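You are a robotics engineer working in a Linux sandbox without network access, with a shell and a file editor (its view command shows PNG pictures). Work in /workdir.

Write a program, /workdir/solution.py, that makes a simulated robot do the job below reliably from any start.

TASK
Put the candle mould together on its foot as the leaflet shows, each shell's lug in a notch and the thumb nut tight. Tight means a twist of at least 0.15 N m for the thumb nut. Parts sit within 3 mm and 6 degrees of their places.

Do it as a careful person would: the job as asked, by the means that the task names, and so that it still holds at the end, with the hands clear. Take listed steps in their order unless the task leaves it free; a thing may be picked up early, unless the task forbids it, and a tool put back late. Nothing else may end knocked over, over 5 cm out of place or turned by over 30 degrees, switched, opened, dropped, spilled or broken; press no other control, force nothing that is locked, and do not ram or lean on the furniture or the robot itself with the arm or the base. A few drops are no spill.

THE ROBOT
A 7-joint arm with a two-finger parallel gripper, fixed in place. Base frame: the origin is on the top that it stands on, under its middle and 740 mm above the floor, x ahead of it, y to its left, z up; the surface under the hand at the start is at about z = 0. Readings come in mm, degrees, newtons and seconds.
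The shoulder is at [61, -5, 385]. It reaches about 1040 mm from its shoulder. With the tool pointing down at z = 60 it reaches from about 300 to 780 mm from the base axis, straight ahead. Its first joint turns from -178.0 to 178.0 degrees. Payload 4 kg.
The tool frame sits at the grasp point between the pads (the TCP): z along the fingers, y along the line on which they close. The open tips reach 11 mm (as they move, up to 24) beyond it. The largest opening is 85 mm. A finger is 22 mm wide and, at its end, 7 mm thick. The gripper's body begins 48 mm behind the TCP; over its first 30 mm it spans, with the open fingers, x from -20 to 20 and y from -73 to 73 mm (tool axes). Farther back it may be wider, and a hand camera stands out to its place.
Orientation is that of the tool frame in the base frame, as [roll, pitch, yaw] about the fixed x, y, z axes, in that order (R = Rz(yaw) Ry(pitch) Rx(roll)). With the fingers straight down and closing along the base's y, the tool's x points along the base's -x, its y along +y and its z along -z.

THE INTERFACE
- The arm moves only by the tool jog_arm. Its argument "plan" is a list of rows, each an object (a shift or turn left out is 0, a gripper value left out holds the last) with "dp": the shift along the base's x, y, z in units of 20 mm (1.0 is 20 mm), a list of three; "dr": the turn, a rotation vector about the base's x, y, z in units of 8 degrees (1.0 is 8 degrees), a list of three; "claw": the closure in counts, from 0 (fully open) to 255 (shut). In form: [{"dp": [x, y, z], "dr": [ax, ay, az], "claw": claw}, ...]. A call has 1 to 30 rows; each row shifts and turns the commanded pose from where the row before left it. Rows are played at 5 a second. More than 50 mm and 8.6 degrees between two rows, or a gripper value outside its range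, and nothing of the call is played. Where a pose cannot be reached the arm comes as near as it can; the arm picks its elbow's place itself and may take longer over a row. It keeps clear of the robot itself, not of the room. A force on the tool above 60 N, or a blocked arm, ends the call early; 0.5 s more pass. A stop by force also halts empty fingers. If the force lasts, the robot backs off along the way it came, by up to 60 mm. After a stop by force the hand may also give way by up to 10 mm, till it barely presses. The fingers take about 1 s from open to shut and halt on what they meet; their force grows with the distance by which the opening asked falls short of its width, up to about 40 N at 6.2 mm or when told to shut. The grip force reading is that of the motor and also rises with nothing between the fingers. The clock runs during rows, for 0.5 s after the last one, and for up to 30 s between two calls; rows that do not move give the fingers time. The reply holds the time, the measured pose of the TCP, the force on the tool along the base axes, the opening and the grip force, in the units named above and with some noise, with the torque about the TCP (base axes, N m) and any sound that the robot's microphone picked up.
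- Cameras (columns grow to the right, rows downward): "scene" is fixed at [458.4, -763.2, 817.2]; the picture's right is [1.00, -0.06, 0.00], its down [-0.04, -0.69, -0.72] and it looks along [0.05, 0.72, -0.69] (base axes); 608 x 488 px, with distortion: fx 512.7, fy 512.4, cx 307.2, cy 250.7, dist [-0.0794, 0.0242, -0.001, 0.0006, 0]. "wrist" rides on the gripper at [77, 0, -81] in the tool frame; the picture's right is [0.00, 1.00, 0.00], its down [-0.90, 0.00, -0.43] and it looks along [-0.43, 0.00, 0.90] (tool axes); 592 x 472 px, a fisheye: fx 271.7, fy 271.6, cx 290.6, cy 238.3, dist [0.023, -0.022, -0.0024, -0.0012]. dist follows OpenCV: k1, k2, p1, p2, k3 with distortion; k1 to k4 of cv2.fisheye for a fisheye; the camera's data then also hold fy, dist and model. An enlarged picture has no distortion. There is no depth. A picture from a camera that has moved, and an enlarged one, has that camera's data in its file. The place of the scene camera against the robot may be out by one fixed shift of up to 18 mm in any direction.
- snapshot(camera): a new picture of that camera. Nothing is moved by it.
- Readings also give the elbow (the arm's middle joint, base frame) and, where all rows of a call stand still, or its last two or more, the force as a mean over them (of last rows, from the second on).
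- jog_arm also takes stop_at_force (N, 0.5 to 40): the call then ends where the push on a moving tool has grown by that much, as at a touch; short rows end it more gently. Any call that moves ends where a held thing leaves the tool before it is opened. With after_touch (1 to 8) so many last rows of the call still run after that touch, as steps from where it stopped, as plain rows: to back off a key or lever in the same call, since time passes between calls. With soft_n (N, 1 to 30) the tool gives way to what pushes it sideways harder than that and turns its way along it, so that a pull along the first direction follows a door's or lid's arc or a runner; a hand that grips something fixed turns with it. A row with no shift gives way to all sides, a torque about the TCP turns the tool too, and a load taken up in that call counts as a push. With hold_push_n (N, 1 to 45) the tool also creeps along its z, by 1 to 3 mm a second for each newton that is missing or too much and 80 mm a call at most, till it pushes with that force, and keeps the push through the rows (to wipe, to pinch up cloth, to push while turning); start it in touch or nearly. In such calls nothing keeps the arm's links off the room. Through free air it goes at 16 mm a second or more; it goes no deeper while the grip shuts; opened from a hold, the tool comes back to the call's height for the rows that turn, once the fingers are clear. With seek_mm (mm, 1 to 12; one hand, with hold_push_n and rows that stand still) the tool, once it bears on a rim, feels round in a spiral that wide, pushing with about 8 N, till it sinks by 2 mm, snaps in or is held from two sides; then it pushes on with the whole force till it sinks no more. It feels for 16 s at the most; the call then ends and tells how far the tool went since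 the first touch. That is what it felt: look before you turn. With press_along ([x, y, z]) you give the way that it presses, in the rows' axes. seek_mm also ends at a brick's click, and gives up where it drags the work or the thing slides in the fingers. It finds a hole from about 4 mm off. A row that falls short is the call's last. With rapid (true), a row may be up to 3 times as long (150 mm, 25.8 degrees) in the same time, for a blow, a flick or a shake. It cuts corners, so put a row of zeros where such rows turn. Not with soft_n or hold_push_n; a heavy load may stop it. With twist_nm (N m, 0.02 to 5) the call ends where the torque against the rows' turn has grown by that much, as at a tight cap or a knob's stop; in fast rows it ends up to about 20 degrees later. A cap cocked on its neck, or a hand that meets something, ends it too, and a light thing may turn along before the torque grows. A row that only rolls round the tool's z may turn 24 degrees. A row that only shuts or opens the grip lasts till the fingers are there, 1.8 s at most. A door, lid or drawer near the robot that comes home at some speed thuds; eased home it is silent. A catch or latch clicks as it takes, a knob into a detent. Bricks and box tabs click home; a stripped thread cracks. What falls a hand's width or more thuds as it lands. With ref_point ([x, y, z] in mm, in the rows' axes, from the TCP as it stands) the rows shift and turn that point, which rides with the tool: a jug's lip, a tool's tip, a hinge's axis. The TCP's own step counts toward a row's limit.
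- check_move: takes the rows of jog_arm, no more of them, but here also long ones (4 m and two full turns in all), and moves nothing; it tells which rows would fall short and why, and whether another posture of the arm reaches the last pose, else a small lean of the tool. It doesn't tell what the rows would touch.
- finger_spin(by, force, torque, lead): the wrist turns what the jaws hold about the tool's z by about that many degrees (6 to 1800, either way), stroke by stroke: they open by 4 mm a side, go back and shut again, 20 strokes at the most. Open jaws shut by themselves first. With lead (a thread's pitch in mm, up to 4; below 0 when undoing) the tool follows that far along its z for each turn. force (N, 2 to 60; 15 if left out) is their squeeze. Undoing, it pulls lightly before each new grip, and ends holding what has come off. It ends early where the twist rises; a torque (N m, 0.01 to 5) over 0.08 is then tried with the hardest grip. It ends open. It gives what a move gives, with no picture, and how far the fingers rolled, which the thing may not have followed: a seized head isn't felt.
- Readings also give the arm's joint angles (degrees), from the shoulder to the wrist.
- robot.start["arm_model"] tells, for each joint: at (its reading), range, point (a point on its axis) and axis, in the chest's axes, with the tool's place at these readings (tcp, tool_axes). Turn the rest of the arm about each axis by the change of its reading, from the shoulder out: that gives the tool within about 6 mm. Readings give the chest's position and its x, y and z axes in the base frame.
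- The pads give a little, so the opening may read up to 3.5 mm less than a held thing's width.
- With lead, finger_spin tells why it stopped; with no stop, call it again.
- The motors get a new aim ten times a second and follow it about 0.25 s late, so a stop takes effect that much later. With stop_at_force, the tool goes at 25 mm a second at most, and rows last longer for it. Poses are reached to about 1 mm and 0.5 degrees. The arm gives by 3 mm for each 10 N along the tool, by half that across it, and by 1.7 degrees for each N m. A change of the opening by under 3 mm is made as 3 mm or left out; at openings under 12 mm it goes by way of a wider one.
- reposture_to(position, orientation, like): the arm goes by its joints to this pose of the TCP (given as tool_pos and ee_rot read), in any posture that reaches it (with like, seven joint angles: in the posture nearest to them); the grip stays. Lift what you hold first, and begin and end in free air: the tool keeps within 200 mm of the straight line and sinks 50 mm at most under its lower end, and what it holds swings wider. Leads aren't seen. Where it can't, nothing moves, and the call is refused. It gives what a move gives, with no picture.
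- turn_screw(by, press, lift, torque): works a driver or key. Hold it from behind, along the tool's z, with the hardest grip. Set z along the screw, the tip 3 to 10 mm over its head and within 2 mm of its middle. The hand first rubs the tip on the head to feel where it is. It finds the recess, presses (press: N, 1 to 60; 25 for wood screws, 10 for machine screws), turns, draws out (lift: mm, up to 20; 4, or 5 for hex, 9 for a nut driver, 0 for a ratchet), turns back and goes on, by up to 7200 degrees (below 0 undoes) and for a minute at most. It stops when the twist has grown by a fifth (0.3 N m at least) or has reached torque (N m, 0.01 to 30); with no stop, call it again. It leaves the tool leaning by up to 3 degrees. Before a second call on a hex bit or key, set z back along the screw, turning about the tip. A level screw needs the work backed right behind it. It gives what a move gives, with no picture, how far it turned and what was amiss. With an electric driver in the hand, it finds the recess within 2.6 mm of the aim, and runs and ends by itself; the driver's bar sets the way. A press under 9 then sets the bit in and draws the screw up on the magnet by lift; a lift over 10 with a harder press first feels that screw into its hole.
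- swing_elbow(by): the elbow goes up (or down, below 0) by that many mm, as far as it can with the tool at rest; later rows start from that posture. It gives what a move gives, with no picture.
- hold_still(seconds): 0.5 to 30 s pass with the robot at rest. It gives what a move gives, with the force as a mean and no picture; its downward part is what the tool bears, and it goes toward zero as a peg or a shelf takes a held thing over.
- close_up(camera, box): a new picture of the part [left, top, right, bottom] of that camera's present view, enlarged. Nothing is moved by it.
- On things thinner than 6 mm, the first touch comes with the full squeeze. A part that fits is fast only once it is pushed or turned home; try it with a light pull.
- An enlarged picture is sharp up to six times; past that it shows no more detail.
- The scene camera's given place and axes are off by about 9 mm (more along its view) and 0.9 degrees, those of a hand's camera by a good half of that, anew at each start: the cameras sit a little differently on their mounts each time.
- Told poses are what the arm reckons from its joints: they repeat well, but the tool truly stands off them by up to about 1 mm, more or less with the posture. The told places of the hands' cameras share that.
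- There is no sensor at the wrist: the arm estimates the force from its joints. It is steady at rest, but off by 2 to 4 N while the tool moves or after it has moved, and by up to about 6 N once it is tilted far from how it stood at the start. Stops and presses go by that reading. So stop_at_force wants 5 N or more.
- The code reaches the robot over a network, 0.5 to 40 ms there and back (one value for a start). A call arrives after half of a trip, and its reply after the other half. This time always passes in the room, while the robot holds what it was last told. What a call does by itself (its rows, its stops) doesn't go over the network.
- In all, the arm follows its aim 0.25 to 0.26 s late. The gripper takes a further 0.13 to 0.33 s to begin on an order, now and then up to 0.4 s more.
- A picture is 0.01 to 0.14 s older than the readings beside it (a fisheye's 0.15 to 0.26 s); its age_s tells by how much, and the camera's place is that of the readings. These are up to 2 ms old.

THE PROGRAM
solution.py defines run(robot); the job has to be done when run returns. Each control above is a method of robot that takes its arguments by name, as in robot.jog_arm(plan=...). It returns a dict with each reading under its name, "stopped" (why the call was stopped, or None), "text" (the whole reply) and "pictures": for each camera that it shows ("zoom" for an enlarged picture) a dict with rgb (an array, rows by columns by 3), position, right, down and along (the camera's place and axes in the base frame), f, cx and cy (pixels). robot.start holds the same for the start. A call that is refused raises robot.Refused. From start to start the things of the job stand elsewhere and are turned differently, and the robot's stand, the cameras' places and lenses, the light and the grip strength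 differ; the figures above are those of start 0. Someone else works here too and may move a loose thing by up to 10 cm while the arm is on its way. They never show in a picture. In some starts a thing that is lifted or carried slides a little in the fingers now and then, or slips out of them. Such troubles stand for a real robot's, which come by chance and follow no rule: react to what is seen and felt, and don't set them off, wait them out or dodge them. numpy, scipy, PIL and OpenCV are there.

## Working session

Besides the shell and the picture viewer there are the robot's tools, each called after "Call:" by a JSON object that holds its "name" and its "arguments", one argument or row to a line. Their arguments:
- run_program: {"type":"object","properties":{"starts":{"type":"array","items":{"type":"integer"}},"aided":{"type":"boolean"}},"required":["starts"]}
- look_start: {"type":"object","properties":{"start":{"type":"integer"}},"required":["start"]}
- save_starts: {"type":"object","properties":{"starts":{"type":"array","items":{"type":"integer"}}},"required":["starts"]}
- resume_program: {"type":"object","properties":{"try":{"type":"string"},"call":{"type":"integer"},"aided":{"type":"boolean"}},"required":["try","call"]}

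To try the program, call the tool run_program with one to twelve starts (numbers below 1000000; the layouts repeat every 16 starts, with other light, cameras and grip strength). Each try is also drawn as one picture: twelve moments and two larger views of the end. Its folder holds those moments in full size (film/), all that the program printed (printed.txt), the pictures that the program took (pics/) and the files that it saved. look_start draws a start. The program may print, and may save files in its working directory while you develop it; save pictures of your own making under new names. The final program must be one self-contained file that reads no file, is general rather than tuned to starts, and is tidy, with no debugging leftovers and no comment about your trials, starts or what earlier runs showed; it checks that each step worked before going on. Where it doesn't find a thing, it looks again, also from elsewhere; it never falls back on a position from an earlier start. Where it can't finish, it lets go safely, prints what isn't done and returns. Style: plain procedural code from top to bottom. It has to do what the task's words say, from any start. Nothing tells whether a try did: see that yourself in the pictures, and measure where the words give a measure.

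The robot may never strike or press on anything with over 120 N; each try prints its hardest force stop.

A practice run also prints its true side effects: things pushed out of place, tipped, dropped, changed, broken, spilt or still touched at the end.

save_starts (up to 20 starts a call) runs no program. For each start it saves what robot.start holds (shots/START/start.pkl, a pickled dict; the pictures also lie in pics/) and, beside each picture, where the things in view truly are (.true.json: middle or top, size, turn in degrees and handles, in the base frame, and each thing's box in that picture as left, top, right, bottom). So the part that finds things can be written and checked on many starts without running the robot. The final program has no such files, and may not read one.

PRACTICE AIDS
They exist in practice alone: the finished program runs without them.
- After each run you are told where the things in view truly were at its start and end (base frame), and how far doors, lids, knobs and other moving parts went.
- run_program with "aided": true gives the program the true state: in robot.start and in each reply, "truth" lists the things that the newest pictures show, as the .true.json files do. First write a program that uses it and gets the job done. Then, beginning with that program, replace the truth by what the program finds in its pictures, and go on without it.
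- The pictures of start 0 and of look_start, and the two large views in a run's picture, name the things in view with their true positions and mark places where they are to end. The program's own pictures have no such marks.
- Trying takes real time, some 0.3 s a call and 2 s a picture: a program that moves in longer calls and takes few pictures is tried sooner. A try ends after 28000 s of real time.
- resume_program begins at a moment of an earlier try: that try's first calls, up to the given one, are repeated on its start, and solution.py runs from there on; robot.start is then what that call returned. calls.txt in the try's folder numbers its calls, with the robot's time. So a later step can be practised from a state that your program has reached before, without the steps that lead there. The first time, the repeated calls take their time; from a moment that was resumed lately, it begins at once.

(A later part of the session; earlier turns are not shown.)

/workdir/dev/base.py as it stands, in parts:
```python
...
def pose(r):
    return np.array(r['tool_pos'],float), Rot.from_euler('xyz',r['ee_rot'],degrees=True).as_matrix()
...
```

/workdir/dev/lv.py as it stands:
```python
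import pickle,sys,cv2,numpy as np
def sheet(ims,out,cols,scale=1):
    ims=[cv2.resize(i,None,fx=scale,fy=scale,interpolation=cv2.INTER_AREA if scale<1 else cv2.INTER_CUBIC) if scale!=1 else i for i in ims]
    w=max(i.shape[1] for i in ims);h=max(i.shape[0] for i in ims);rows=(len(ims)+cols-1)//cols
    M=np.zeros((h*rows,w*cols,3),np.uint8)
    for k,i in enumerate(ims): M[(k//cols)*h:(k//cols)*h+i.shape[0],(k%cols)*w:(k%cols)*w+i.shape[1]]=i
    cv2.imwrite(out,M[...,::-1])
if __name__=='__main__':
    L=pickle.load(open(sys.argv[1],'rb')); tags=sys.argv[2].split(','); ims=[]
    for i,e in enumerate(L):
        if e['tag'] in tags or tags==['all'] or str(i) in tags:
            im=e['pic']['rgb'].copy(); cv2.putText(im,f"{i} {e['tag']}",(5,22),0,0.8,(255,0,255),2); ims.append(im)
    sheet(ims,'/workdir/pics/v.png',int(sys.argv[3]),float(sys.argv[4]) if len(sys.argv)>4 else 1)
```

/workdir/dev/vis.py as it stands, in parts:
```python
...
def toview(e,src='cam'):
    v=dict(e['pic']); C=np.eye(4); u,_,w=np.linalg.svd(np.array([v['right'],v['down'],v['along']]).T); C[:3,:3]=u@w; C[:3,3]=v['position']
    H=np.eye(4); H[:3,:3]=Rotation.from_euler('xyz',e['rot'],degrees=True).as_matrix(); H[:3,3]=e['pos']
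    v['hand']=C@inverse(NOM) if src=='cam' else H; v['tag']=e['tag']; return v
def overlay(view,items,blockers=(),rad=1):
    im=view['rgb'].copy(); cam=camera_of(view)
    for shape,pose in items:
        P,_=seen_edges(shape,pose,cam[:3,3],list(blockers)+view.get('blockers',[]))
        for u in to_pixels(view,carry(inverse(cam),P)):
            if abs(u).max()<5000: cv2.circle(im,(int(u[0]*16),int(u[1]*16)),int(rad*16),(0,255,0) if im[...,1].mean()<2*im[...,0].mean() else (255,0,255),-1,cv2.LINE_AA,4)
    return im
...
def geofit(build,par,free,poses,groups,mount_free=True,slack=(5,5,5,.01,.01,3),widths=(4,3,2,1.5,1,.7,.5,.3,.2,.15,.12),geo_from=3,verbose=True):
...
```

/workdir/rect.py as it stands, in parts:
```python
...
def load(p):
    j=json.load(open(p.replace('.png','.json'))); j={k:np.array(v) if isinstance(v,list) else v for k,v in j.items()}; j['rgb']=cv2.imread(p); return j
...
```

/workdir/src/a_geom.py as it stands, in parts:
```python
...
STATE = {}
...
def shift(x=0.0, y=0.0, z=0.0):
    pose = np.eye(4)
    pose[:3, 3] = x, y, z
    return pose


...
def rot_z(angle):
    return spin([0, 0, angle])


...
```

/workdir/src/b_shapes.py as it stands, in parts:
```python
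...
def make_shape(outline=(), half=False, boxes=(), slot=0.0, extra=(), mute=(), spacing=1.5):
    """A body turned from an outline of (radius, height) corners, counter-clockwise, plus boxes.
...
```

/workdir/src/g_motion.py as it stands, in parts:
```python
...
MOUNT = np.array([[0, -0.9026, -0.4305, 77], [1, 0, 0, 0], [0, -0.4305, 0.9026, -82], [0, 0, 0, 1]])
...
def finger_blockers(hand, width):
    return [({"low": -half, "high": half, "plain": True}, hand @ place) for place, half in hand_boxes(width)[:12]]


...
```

View /workdir/pics/v.png

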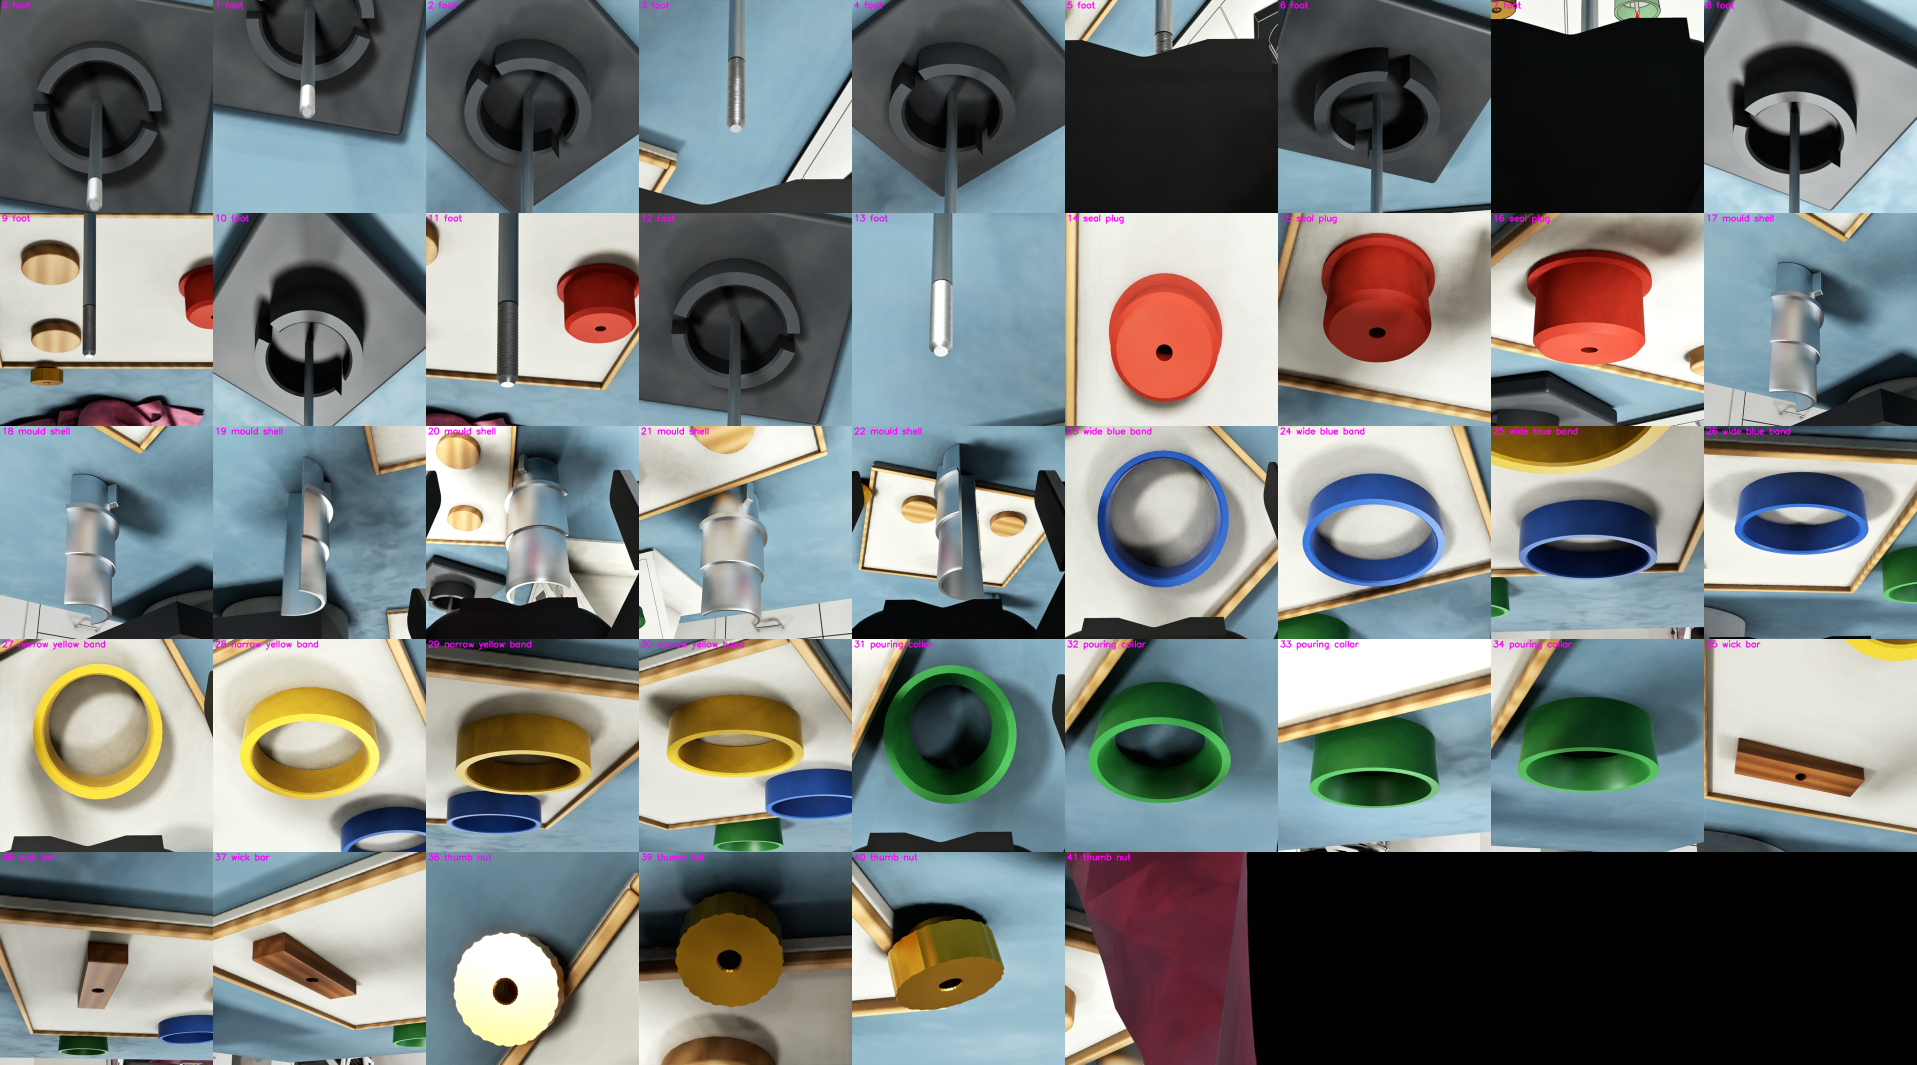

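```bash
cd /workdir; cat > dev/load.py <<'E'
import glob as _g
for _f in sorted(_g.glob('/workdir/src/[a-z]_*.py'))+['/workdir/dev/hooks.py','/workdir/dev/vis.py']: exec(compile(open(_f).read(),_f,'exec'))
NOM=MOUNT
def trace(*a): print(*[np.round(x,2).tolist() if isinstance(x,(np.ndarray,float,np.floating)) else x for x in a],flush=True)
def logview(e):
    v=toview(e); v['blockers']=finger_blockers(v['hand'],e['pic'].get('width',e.get('w',85))); return v
E
cat > dev/m4.py <<'E'
exec(open('/workdir/dev/load.py').read())
L=pickle.load(open('runs/009_start3/log.pkl','rb'))
def foot(p):
    return make_shape([(0,p['h']-1),(p['ro'],p['h']-1),(p['ro'],p['h']),(p['ro'],p['t']),(p['rc'],p['t']),(p['ri'],p['tc']),(p['ri'],p['h']),(p['rr'],p['h']),(p['rr'],p['th']),(p['rr'],p['zc']),(p['rt'],p['zt']),(0,p['zt'])],slot=p['s']/27,mute=(1,),boxes=[((-p['w'],-p['w'],0),(p['w'],p['w'],p['hp']))])
par=dict(h=12,hp=11.5,ro=31,t=30.5,rc=25,ri=23.5,tc=29,rr=2.5,th=141.5,zc=160.5,rt=1.5,zt=162,s=4.2,w=57)
for src in ('tool','cam'):
    V=[logview(e) for e in L if e['tag']=='foot']
    if src=='tool':
        for v,e in zip(V,[e for e in L if e['tag']=='foot']): v['hand']=toview(e,'tool')['hand']
    STATE['mount']=NOM.copy(); pose=shift(322,211,0)@rot_z(153)
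    p,(pose,)=geofit(foot,par,[k for k in par if k!='zt'],[pose],[V],widths=(5,4,3,2,1.5,1,.7,.5,.5,.5,.3,.3,.3,.2,.2,.2),geo_from=5)
    for i in range(7):
        _,(q,)=geofit(foot,p,[],[pose],[V[2*i:2*i+2]],mount_free=False,slack=(5,5,.001,.001,.001,3),widths=(.5,.3,.2),verbose=False); print(q[:2,3]-pose[:2,3],end='')
    print()
pickle.dump(STATE['mount'],open(f'dev/mount3_cam.pkl','wb'))
sheet([overlay(V[i],[(foot(p),pose)],rad=1.2) for i in (0,2,6,8,9,10)],'pics/v.png',3,0.8)
E
time python3 dev/m4.py
```

```text
score 0.640 mount [ 82.28   3.75 -91.5 ] [0.16 0.4  0.23] {'h': 12.94, 'hp': 11.81, 'ro': 31.05, 't': 29.98, 'rc': 24.96, 'ri': 23.56, 'tc': 28.41, 'rr': 2.49, 'th': 141.25, 'zc': 160.48, 'rt': 1.49, 's': 4.6, 'w': 56.84}
  pose [322.65 211.67   1.29] yaw 153.32 lean 0.02
[-0.03  0.03][ 0.32 -0.18][ 0.15 -0.04][-0.09 -0.07][-0.   -0.01][-0.03  0.  ][-0.07  0.03]
score 0.663 mount [ 82.62   3.64 -91.86] [0.06 0.39 0.21] {'h': 13.6, 'hp': 12.19, 'ro': 31.03, 't': 30.59, 'rc': 24.92, 'ri': 23.53, 'tc': 29.0, 'rr': 2.51, 'th': 141.49, 'zc': 160.66, 'rt': 1.52, 's': 4.61, 'w': 56.97}
  pose [323.08 212.2    1.74] yaw 153.34 lean 0.02
[-0.04  0.  ][ 0.07 -0.05][ 0.04 -0.12][-0.25  0.03][-0.07 -0.08][0.06 0.15][0.1  0.03]
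real	0m19.541s
user	0m22.369s
sys	0m0.682s
```

View /workdir/pics/v.png

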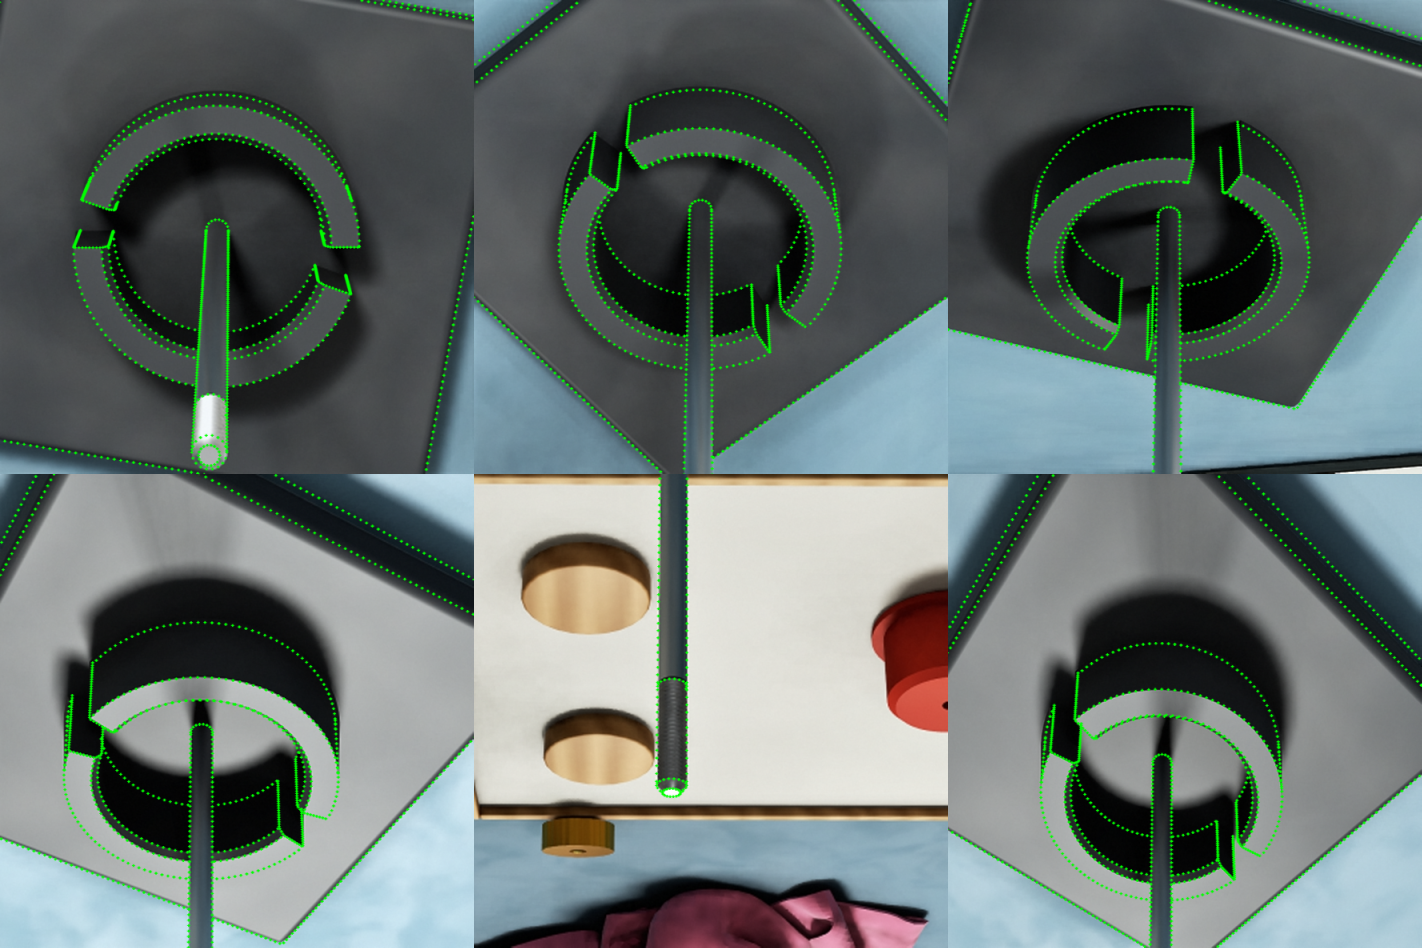

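```bash
cd /workdir; cat > dev/m5.py <<'E'
exec(open('/workdir/dev/load.py').read())
L=pickle.load(open('runs/009_start3/log.pkl','rb')); STATE['mount']=pickle.load(open('dev/mount3_cam.pkl','rb'))
def plug(p): return make_shape([(p['rh'],0),(p['rf'],0),(p['rf'],p['hf']),(p['r'],p['hf']),(p['r'],p['hc']),(p['rt'],p['h']),(p['rh'],p['h'])],spacing=1)
def band(p): return make_shape([(p['ri'],0),(p['ro'],0),(p['ro'],p['h']),(p['rc'],p['h']),(p['ri'],p['hc'])],spacing=1)
def collar(p): return make_shape([(23.5,0),(p['rb'],0),(p['ro'],p['h']),(p['rt'],p['h']),(p['ri'],p['hi']),(p['ri'],p['hi']-2),(23.5,p['hi']-2)],spacing=1)
def nut(p): return make_shape([(2.5,0),(p['rb'],0),(p['rb'],p['hb']),(p['r'],p['hb']),(p['r'],p['h']),(p['rh'],p['h']),(2.5,p['h']-1)],spacing=1)
def shell(p): return make_shape([(p['ri'],0),(p['r0'],0),(p['r0'],p['f0']),(p['rf'],p['f0']),(p['rf'],p['f1']),(p['r1'],p['f1']),(p['r1'],p['s0']),(p['rs'],p['s1']),(p['r2'],p['s1']),(p['r2'],p['t0']),(p['rt'],p['h']),(p['ri'],p['h'])],half=True,boxes=[((21,-p['lw'],0),(p['lx'],p['lw'],p['lh']))],spacing=1)
jobs=[('seal plug',plug,dict(rh=3,rf=23,hf=3,r=19.7,hc=25,rt=17.7,h=27),(230,407,6.5,0)),
('wide blue band',band,dict(ri=26,ro=30,h=14,rc=27,hc=13),(322,-159,6.5,0)),
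('narrow yellow band',band,dict(ri=23.5,ro=28,h=14,rc=24.5,hc=13),(326,-59,6.5,0)),
('pouring collar',collar,dict(rb=28,ro=29.5,h=21,rt=26,ri=20,hi=10),(226,-247,1.5,0)),
('thumb nut',nut,dict(rb=7,hb=5,r=13.3,h=15,rh=3.2),(345,550,3,0))]
ims=[]
for n,b,par,(x,y,z,yaw) in jobs:
    V=[logview(e) for e in L if e['tag']==n][:4 if n!='thumb nut' else 3]
    sl=(5,5,5,1,1,.01) if n!='thumb nut' else (5,5,5,10,10,.01)
    p,(pose,)=geofit(b,par,list(par),[shift(x,y,z)],[V],mount_free=False,slack=sl,widths=(3,2,1.5,1,1,.7,.7,.5,.5,.5,.3,.3,.3,.2,.2,.2),geo_from=3)
    ims+=[overlay(v,[(b(p),pose)],rad=1) for v in V[:3]]
sheet(ims,'pics/v.png',5,0.66)
E
time python3 dev/m5.py
```

```text
score 0.751 mount [ 82.62   3.64 -91.86] [0.06 0.39 0.21] {'rh': 2.91, 'rf': 22.97, 'hf': 2.55, 'r': 19.39, 'hc': 24.11, 'rt': 17.0, 'h': 26.64}
  pose [231.17 408.03   6.51] yaw 0.00 lean 0.16
score 0.738 mount [ 82.62   3.64 -91.86] [0.06 0.39 0.21] {'ri': 26.94, 'ro': 30.22, 'h': 13.99, 'rc': 27.24, 'hc': 13.03}
  pose [ 322.16 -158.82    5.84] yaw 0.00 lean 0.05
score 0.811 mount [ 82.62   3.64 -91.86] [0.06 0.39 0.21] {'ri': 23.62, 'ro': 28.02, 'h': 13.97, 'rc': 24.26, 'hc': 13.19}
  pose [326.31 -59.22   5.56] yaw 0.00 lean 0.08
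score 0.715 mount [ 82.62   3.64 -91.86] [0.06 0.39 0.21] {'rb': 27.84, 'ro': 29.51, 'h': 21.25, 'rt': 25.94, 'ri': 19.86, 'hi': 9.25}
  pose [ 225.97 -246.73    0.39] yaw 0.00 lean 0.09
score 0.705 mount [ 82.62   3.64 -91.86] [0.06 0.39 0.21] {'rb': 7.11, 'hb': 4.95, 'r': 13.37, 'h': 15.0, 'rh': 3.17}
  pose [345.19 548.57   3.12] yaw 0.11 lean 14.81
real	0m17.368s
user	0m17.050s
sys	0m0.521s
```

View /workdir/pics/v.png

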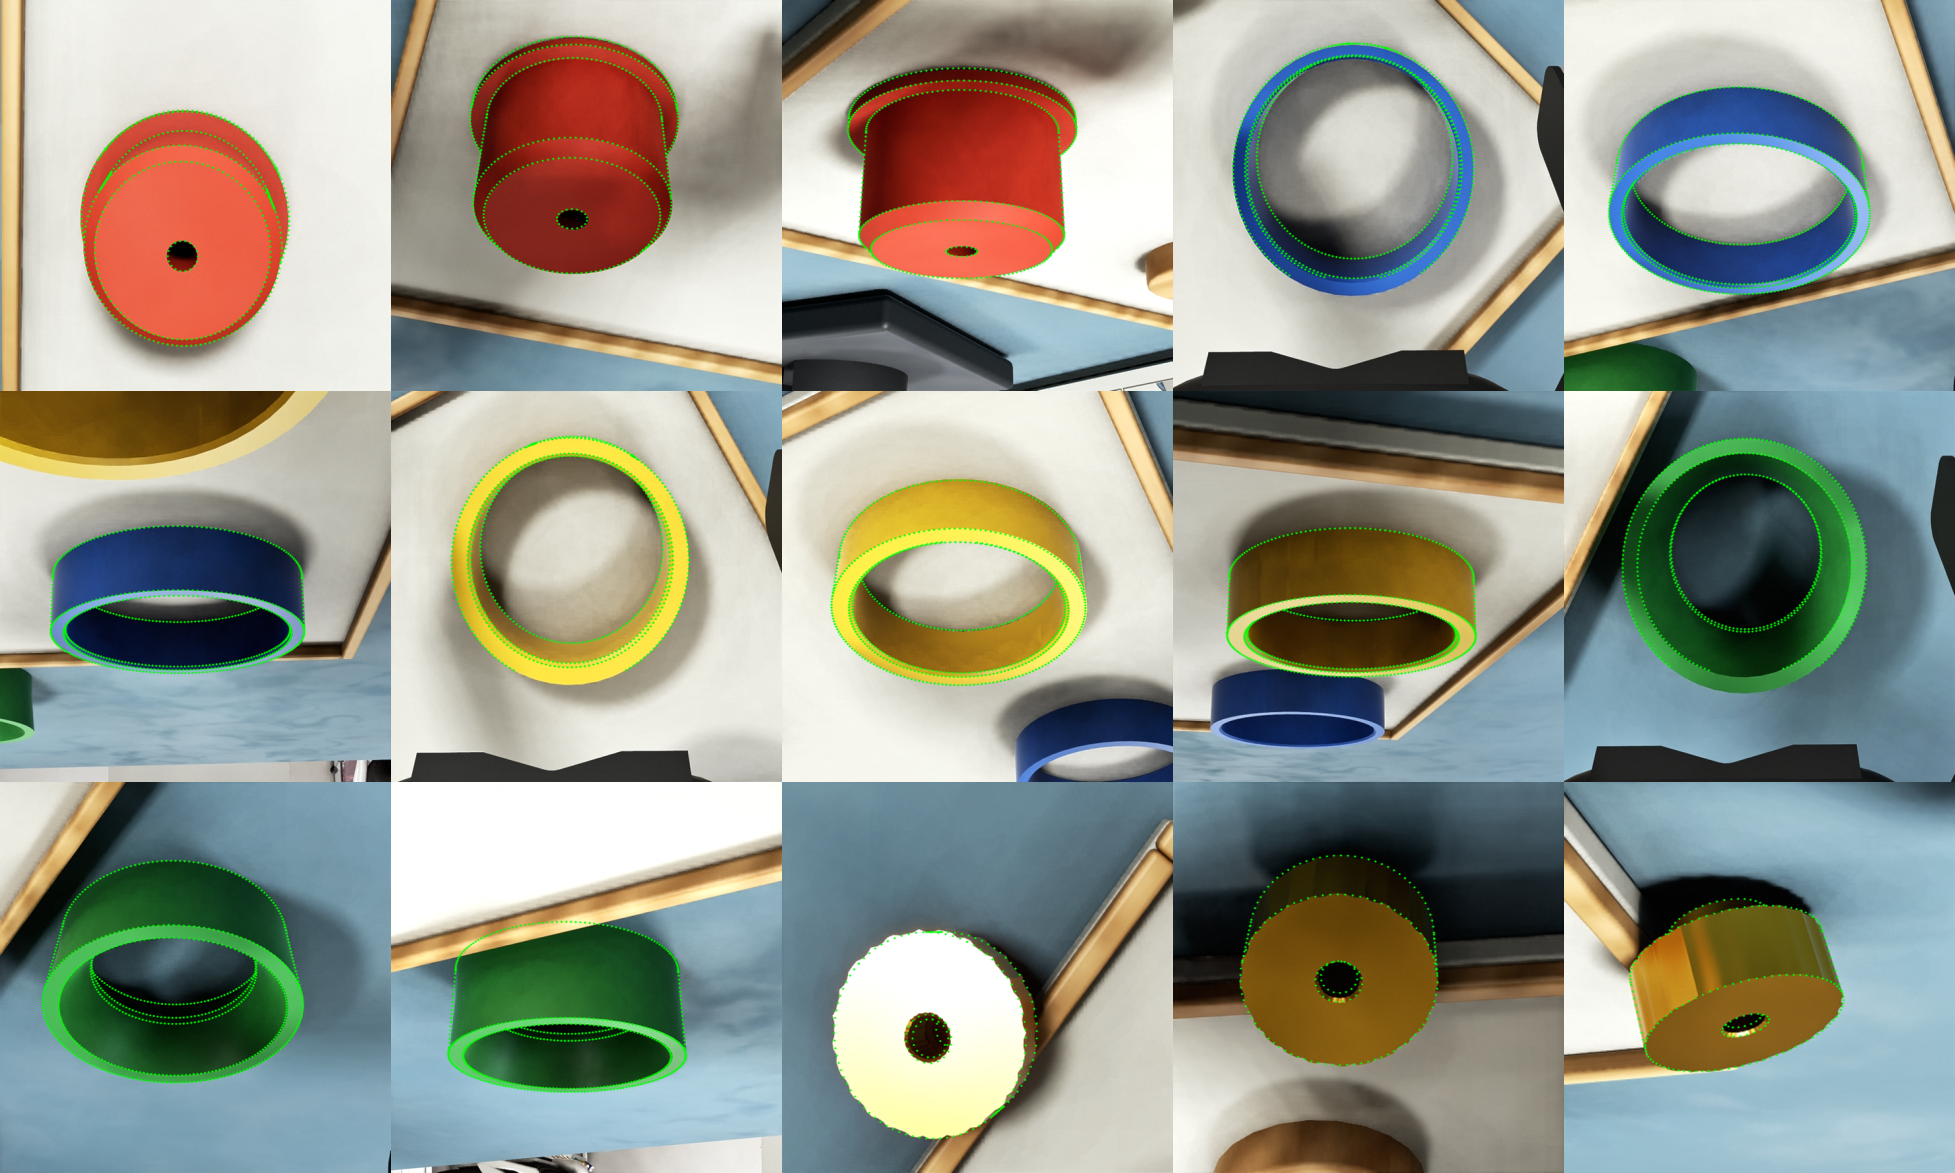

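```bash
cd /workdir; cat > dev/m6.py <<'E'
exec(open('/workdir/dev/m5.py').read().split('jobs=')[0])
def band(p): return make_shape([(p['rb'],0),(p['ro'],0),(p['ro'],14),(p['rt'],14)],spacing=1)
ims=[];raw=[]
for n,par,(x,y,z) in (('wide blue band',dict(rb=26.9,ro=30.2,rt=27.1),(322.16,-158.82,5.84)),('narrow yellow band',dict(rb=23.6,ro=28,rt=24),(326.3,-59.2,5.56))):
    V=[logview(e) for e in L if e['tag']==n]
    p,(pose,)=geofit(band,par,list(par),[shift(x,y,z)],[V],mount_free=False,slack=(5,5,5,1,1,.01),widths=(.7,.5,.5,.3,.3,.3,.2,.2,.2),geo_from=1)
    raw+=[cv2.resize((255*(V[1]['rgb'][260:520,80:340]/255.)**.7).astype('u1'),(592,592),interpolation=cv2.INTER_CUBIC)]
def shell(p): return make_shape([(p['ri'],0),(p['r0'],0),(p['r0'],p['f0']),(p['rf'],p['f0']),(p['rf'],p['f1']),(p['r1'],p['f1']),(p['r1b'],p['s0']),(p['rs'],p['s1']),(p['r2'],p['s1']),(p['r2b'],p['t0']),(p['rt'],p['h']),(p['ri'],p['h'])],half=True,boxes=[((21,-p['lw'],0),(p['lx'],p['lw'],p['lh']))],spacing=1)
par=dict(ri=20,r0=23,f0=31,rf=29.5,f1=34,r1=26,r1b=26,s0=73,rs=25,s1=74,r2=23,r2b=23,t0=109,rt=22,h=110,lw=2.5,lx=30,lh=20)
V=[logview(e) for e in L if e['tag']=='mould shell']
P=[shift(143,323,1)@rot_z(-35)@shift(-15),shift(403,469,1)@rot_z(128)@shift(-15)]
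p,P=geofit(shell,par,list(par),P,[V[:3],V[3:]],mount_free=False,slack=(5,5,.5,.3,.3,3),widths=(3,2,2,2,1.5,1.5,1,1,.7,.7,.5,.5,.5,.3,.3,.3,.2,.2,.2),geo_from=2)
ims=[overlay(v,[(shell(p),P[k//3])],rad=.8) for k,v in enumerate(V)]
L9=pickle.load(open('runs/005_start9/log.pkl','rb')); STATE['mount']=pickle.load(open('dev/mount9_cam.pkl','rb'))
V9=[logview(e) for e in L9 if e['tag'].startswith('shell')]
p,P=geofit(shell,p,list(par),[shift(320,114,1)@rot_z(57)@shift(-15)],[V9],mount_free=True,slack=(5,5,.5,.3,.3,3),widths=(3,2,2,1.5,1.5,1,1,.7,.7,.7,.5,.5,.5,.3,.3,.3,.2,.2,.2),geo_from=4)
sheet(raw+[ims[0],ims[2]]+[overlay(V9[k],[(shell(p),P[0])],rad=.8) for k in (1,3,8,9)],'pics/v.png',4,0.82)
E
time python3 dev/m6.py
```

```text
score 0.733 mount [ 82.62   3.64 -91.86] [0.06 0.39 0.21] {'rb': 26.97, 'ro': 30.21, 'rt': 27.24}
  pose [ 322.11 -158.89    5.8 ] yaw -0.00 lean 0.06
score 0.799 mount [ 82.62   3.64 -91.86] [0.06 0.39 0.21] {'rb': 23.73, 'ro': 28.01, 'rt': 24.26}
  pose [326.31 -59.21   5.54] yaw -0.00 lean 0.07
score 0.581 mount [ 82.62   3.64 -91.86] [0.06 0.39 0.21] {'ri': 19.86, 'r0': 22.93, 'f0': 34.16, 'rf': 29.5, 'f1': 34.2, 'r1': 25.9, 'r1b': 25.95, 's0': 73.61, 'rs': 26.67, 's1': 74.26, 'r2': 23.1, 'r2b': 21.99, 't0': 109.24, 'rt': 19.85, 'h': 109.16, 'lw': 2.91, 'lx': 29.81, 'lh': 18.52}
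  pose [131.25 332.46   1.75] yaw -34.82 lean 0.03
  pose [412.77 458.07   2.16] yaw 127.85 lean 0.08
score 0.754 mount [ 75.97   2.53 -86.72] [-0.43 -0.7   1.61] {'ri': 19.88, 'r0': 22.87, 'f0': 37.63, 'rf': 29.42, 'f1': 37.54, 'r1': 25.87, 'r1b': 25.79, 's0': 74.5, 'rs': 25.41, 's1': 73.46, 'r2': 22.87, 'r2b': 22.93, 't0': 106.79, 'rt': 19.86, 'h': 108.31, 'lw': 2.63, 'lx': 29.91, 'lh': 19.15}
  pose [310.04  99.7    5.13] yaw 55.24 lean 0.16
real	0m18.015s
user	0m21.597s
sys	0m0.628s
```

View /workdir/pics/v.png

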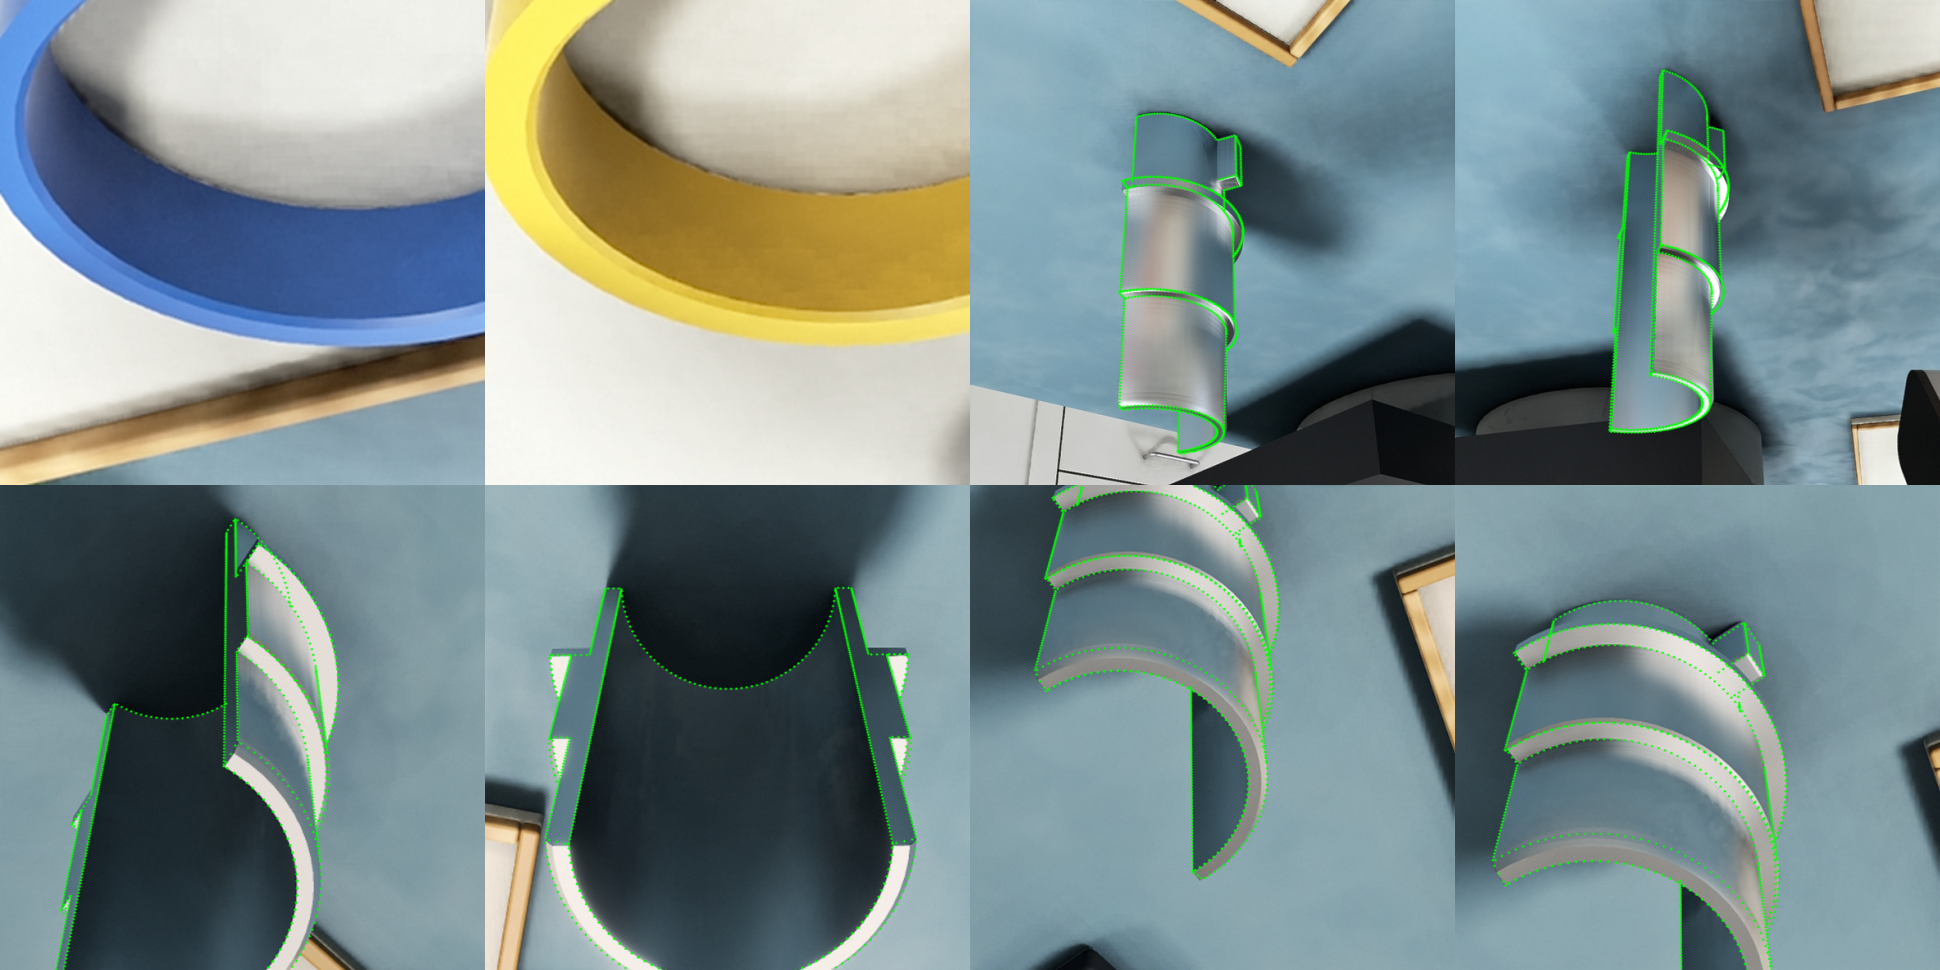

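```bash
cd /workdir; cat > dev/m7.py <<'E'
exec(open('/workdir/dev/m5.py').read().split('jobs=')[0])
def foot(p):
    return make_shape([(0,p['h']-1),(31,p['h']-1),(31,p['h']),(31,p['t']),(25,p['t']),(23.5,p['t']-1.5),(23.5,p['h']),(2.5,p['h']),(2.5,p['th']),(2.5,160.5),(1.5,162),(0,162)],slot=0.171,mute=(1,),boxes=[((-57,-57,0),(57,57,p['hp']))])
def shell(p): return make_shape([(p['ri'],0),(p['r'],0),(p['r'],p['f0']),(p['rf'],p['f0']),(p['rf'],p['f1']),(p['r1'],p['f1']),(p['r1'],p['s0']),(p['rs'],p['s1']),(p['r'],p['s1']),(p['r'],p['t0']),(p['rt'],p['h']),(p['ri'],p['h'])],half=True,boxes=[((21,-p['lw'],0),(p['lx'],p['lw'],p['lh']))],spacing=1)
par=dict(ri=20,r=23,f0=35,rf=29.5,f1=38,r1=26,s0=74.5,rs=25,s1=76,t0=108.5,rt=22,h=110,lw=2.75,lx=30,lh=20)
V=[logview(e) for e in L if e['tag']=='mould shell']
P=[shift(131.25,332.46,1)@rot_z(-35),shift(412.77,458.07,1.2)@rot_z(128)]
p,P=geofit(shell,par,list(par),P,[V[:3],V[3:]],mount_free=False,slack=(5,5,.5,.3,.3,3),widths=(1,.7,.7,.5,.5,.5,.4,.3,.3,.3,.2,.2,.2),geo_from=3)
ims=[overlay(v,[(shell(p),P[k//3])],rad=.6)[100:500,100:500] for k,v in enumerate(V)]
def bar(p): return make_shape([],boxes=[((-p['l'],-p['w'],0),(p['l'],p['w'],p['h']))],spacing=1,extra=[(np.c_[p['r']*np.cos(a),p['r']*np.sin(a),0*a+p['h']],np.c_[-np.sin(a),np.cos(a),0*a],[0,0,1]) for a in [np.arange(0,6.28,.3)]])
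Vb=[logview(e) for e in L if e['tag']=='wick bar']; pb=dict(l=36,w=9,h=9,r=3)
pb,Pb=geofit(bar,pb,list(pb),[shift(226,-55,5.5)@rot_z(-92)],[Vb],mount_free=False,slack=(5,5,.5,.3,.3,3),widths=(2,1,.7,.5,.5,.3,.3,.2,.2))
ims=[cv2.resize(i,(592,592)) for i in (ims[0],ims[3],ims[5])]+[overlay(Vb[0],[(bar(pb),Pb[0])])]
L9=pickle.load(open('runs/005_start9/log.pkl','rb')); STATE['mount']=pickle.load(open('dev/mount9_cam.pkl','rb'))
pf=dict(h=13.6,t=30.6,th=141.5,hp=12.2)
geofit(foot,pf,[],[shift(365.3,-88,1)@rot_z(-117)],[[logview(e) for e in L9 if e['tag'] in('socket','tip')]],widths=(2,1,1,.7,.5,.5,.3,.3,.2,.2))
V9=[logview(e) for e in L9 if e['tag'].startswith('shell')]
p,P=geofit(shell,par,list(par),[shift(320,114,1)@rot_z(57)@shift(-15)],[V9],mount_free=False,slack=(5,5,2,.3,.3,3),widths=(3,2,1.5,1,1,.7,.7,.7,.5,.5,.5,.3,.3,.3,.2,.2,.2),geo_from=8)
sheet(ims+[overlay(V9[k],[(shell(p),P[0])],rad=.8) for k in (1,3,8,9)],'pics/v.png',4,0.82)
E
time python3 dev/m7.py
```

```text
score 0.672 mount [ 82.62   3.64 -91.86] [0.06 0.39 0.21] {'ri': 19.85, 'r': 22.92, 'f0': 34.06, 'rf': 29.42, 'f1': 38.12, 'r1': 25.88, 's0': 73.53, 'rs': 25.43, 's1': 74.18, 't0': 107.89, 'rt': 21.88, 'h': 109.17, 'lw': 2.92, 'lx': 29.82, 'lh': 18.54}
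  pose [131.26 332.49   1.76] yaw -34.82 lean 0.06
  pose [412.77 458.1    2.12] yaw 127.89 lean 0.10
score 0.881 mount [ 82.62   3.64 -91.86] [0.06 0.39 0.21] {'l': 36.05, 'w': 8.93, 'h': 8.82, 'r': 3.18}
  pose [226.18 -54.78   5.53] yaw -92.50 lean 0.55
score 0.658 mount [ 75.99  -0.14 -84.18] [-0.36  0.04  0.25] {}
  pose [365.26 -88.09   1.47] yaw -117.10 lean 0.08
score 0.708 mount [ 75.99  -0.14 -84.18] [-0.36  0.04  0.25] {'ri': 19.92, 'r': 22.96, 'f0': 34.76, 'rf': 29.39, 'f1': 38.93, 'r1': 25.9, 's0': 74.21, 'rs': 25.42, 's1': 74.86, 't0': 107.33, 'rt': 21.9, 'h': 109.37, 'lw': 2.75, 'lx': 30.0, 'lh': 21.2}
  pose [310.26  99.7    1.36] yaw 56.78 lean 0.12
real	0m19.167s
user	0m21.940s
sys	0m0.623s
```

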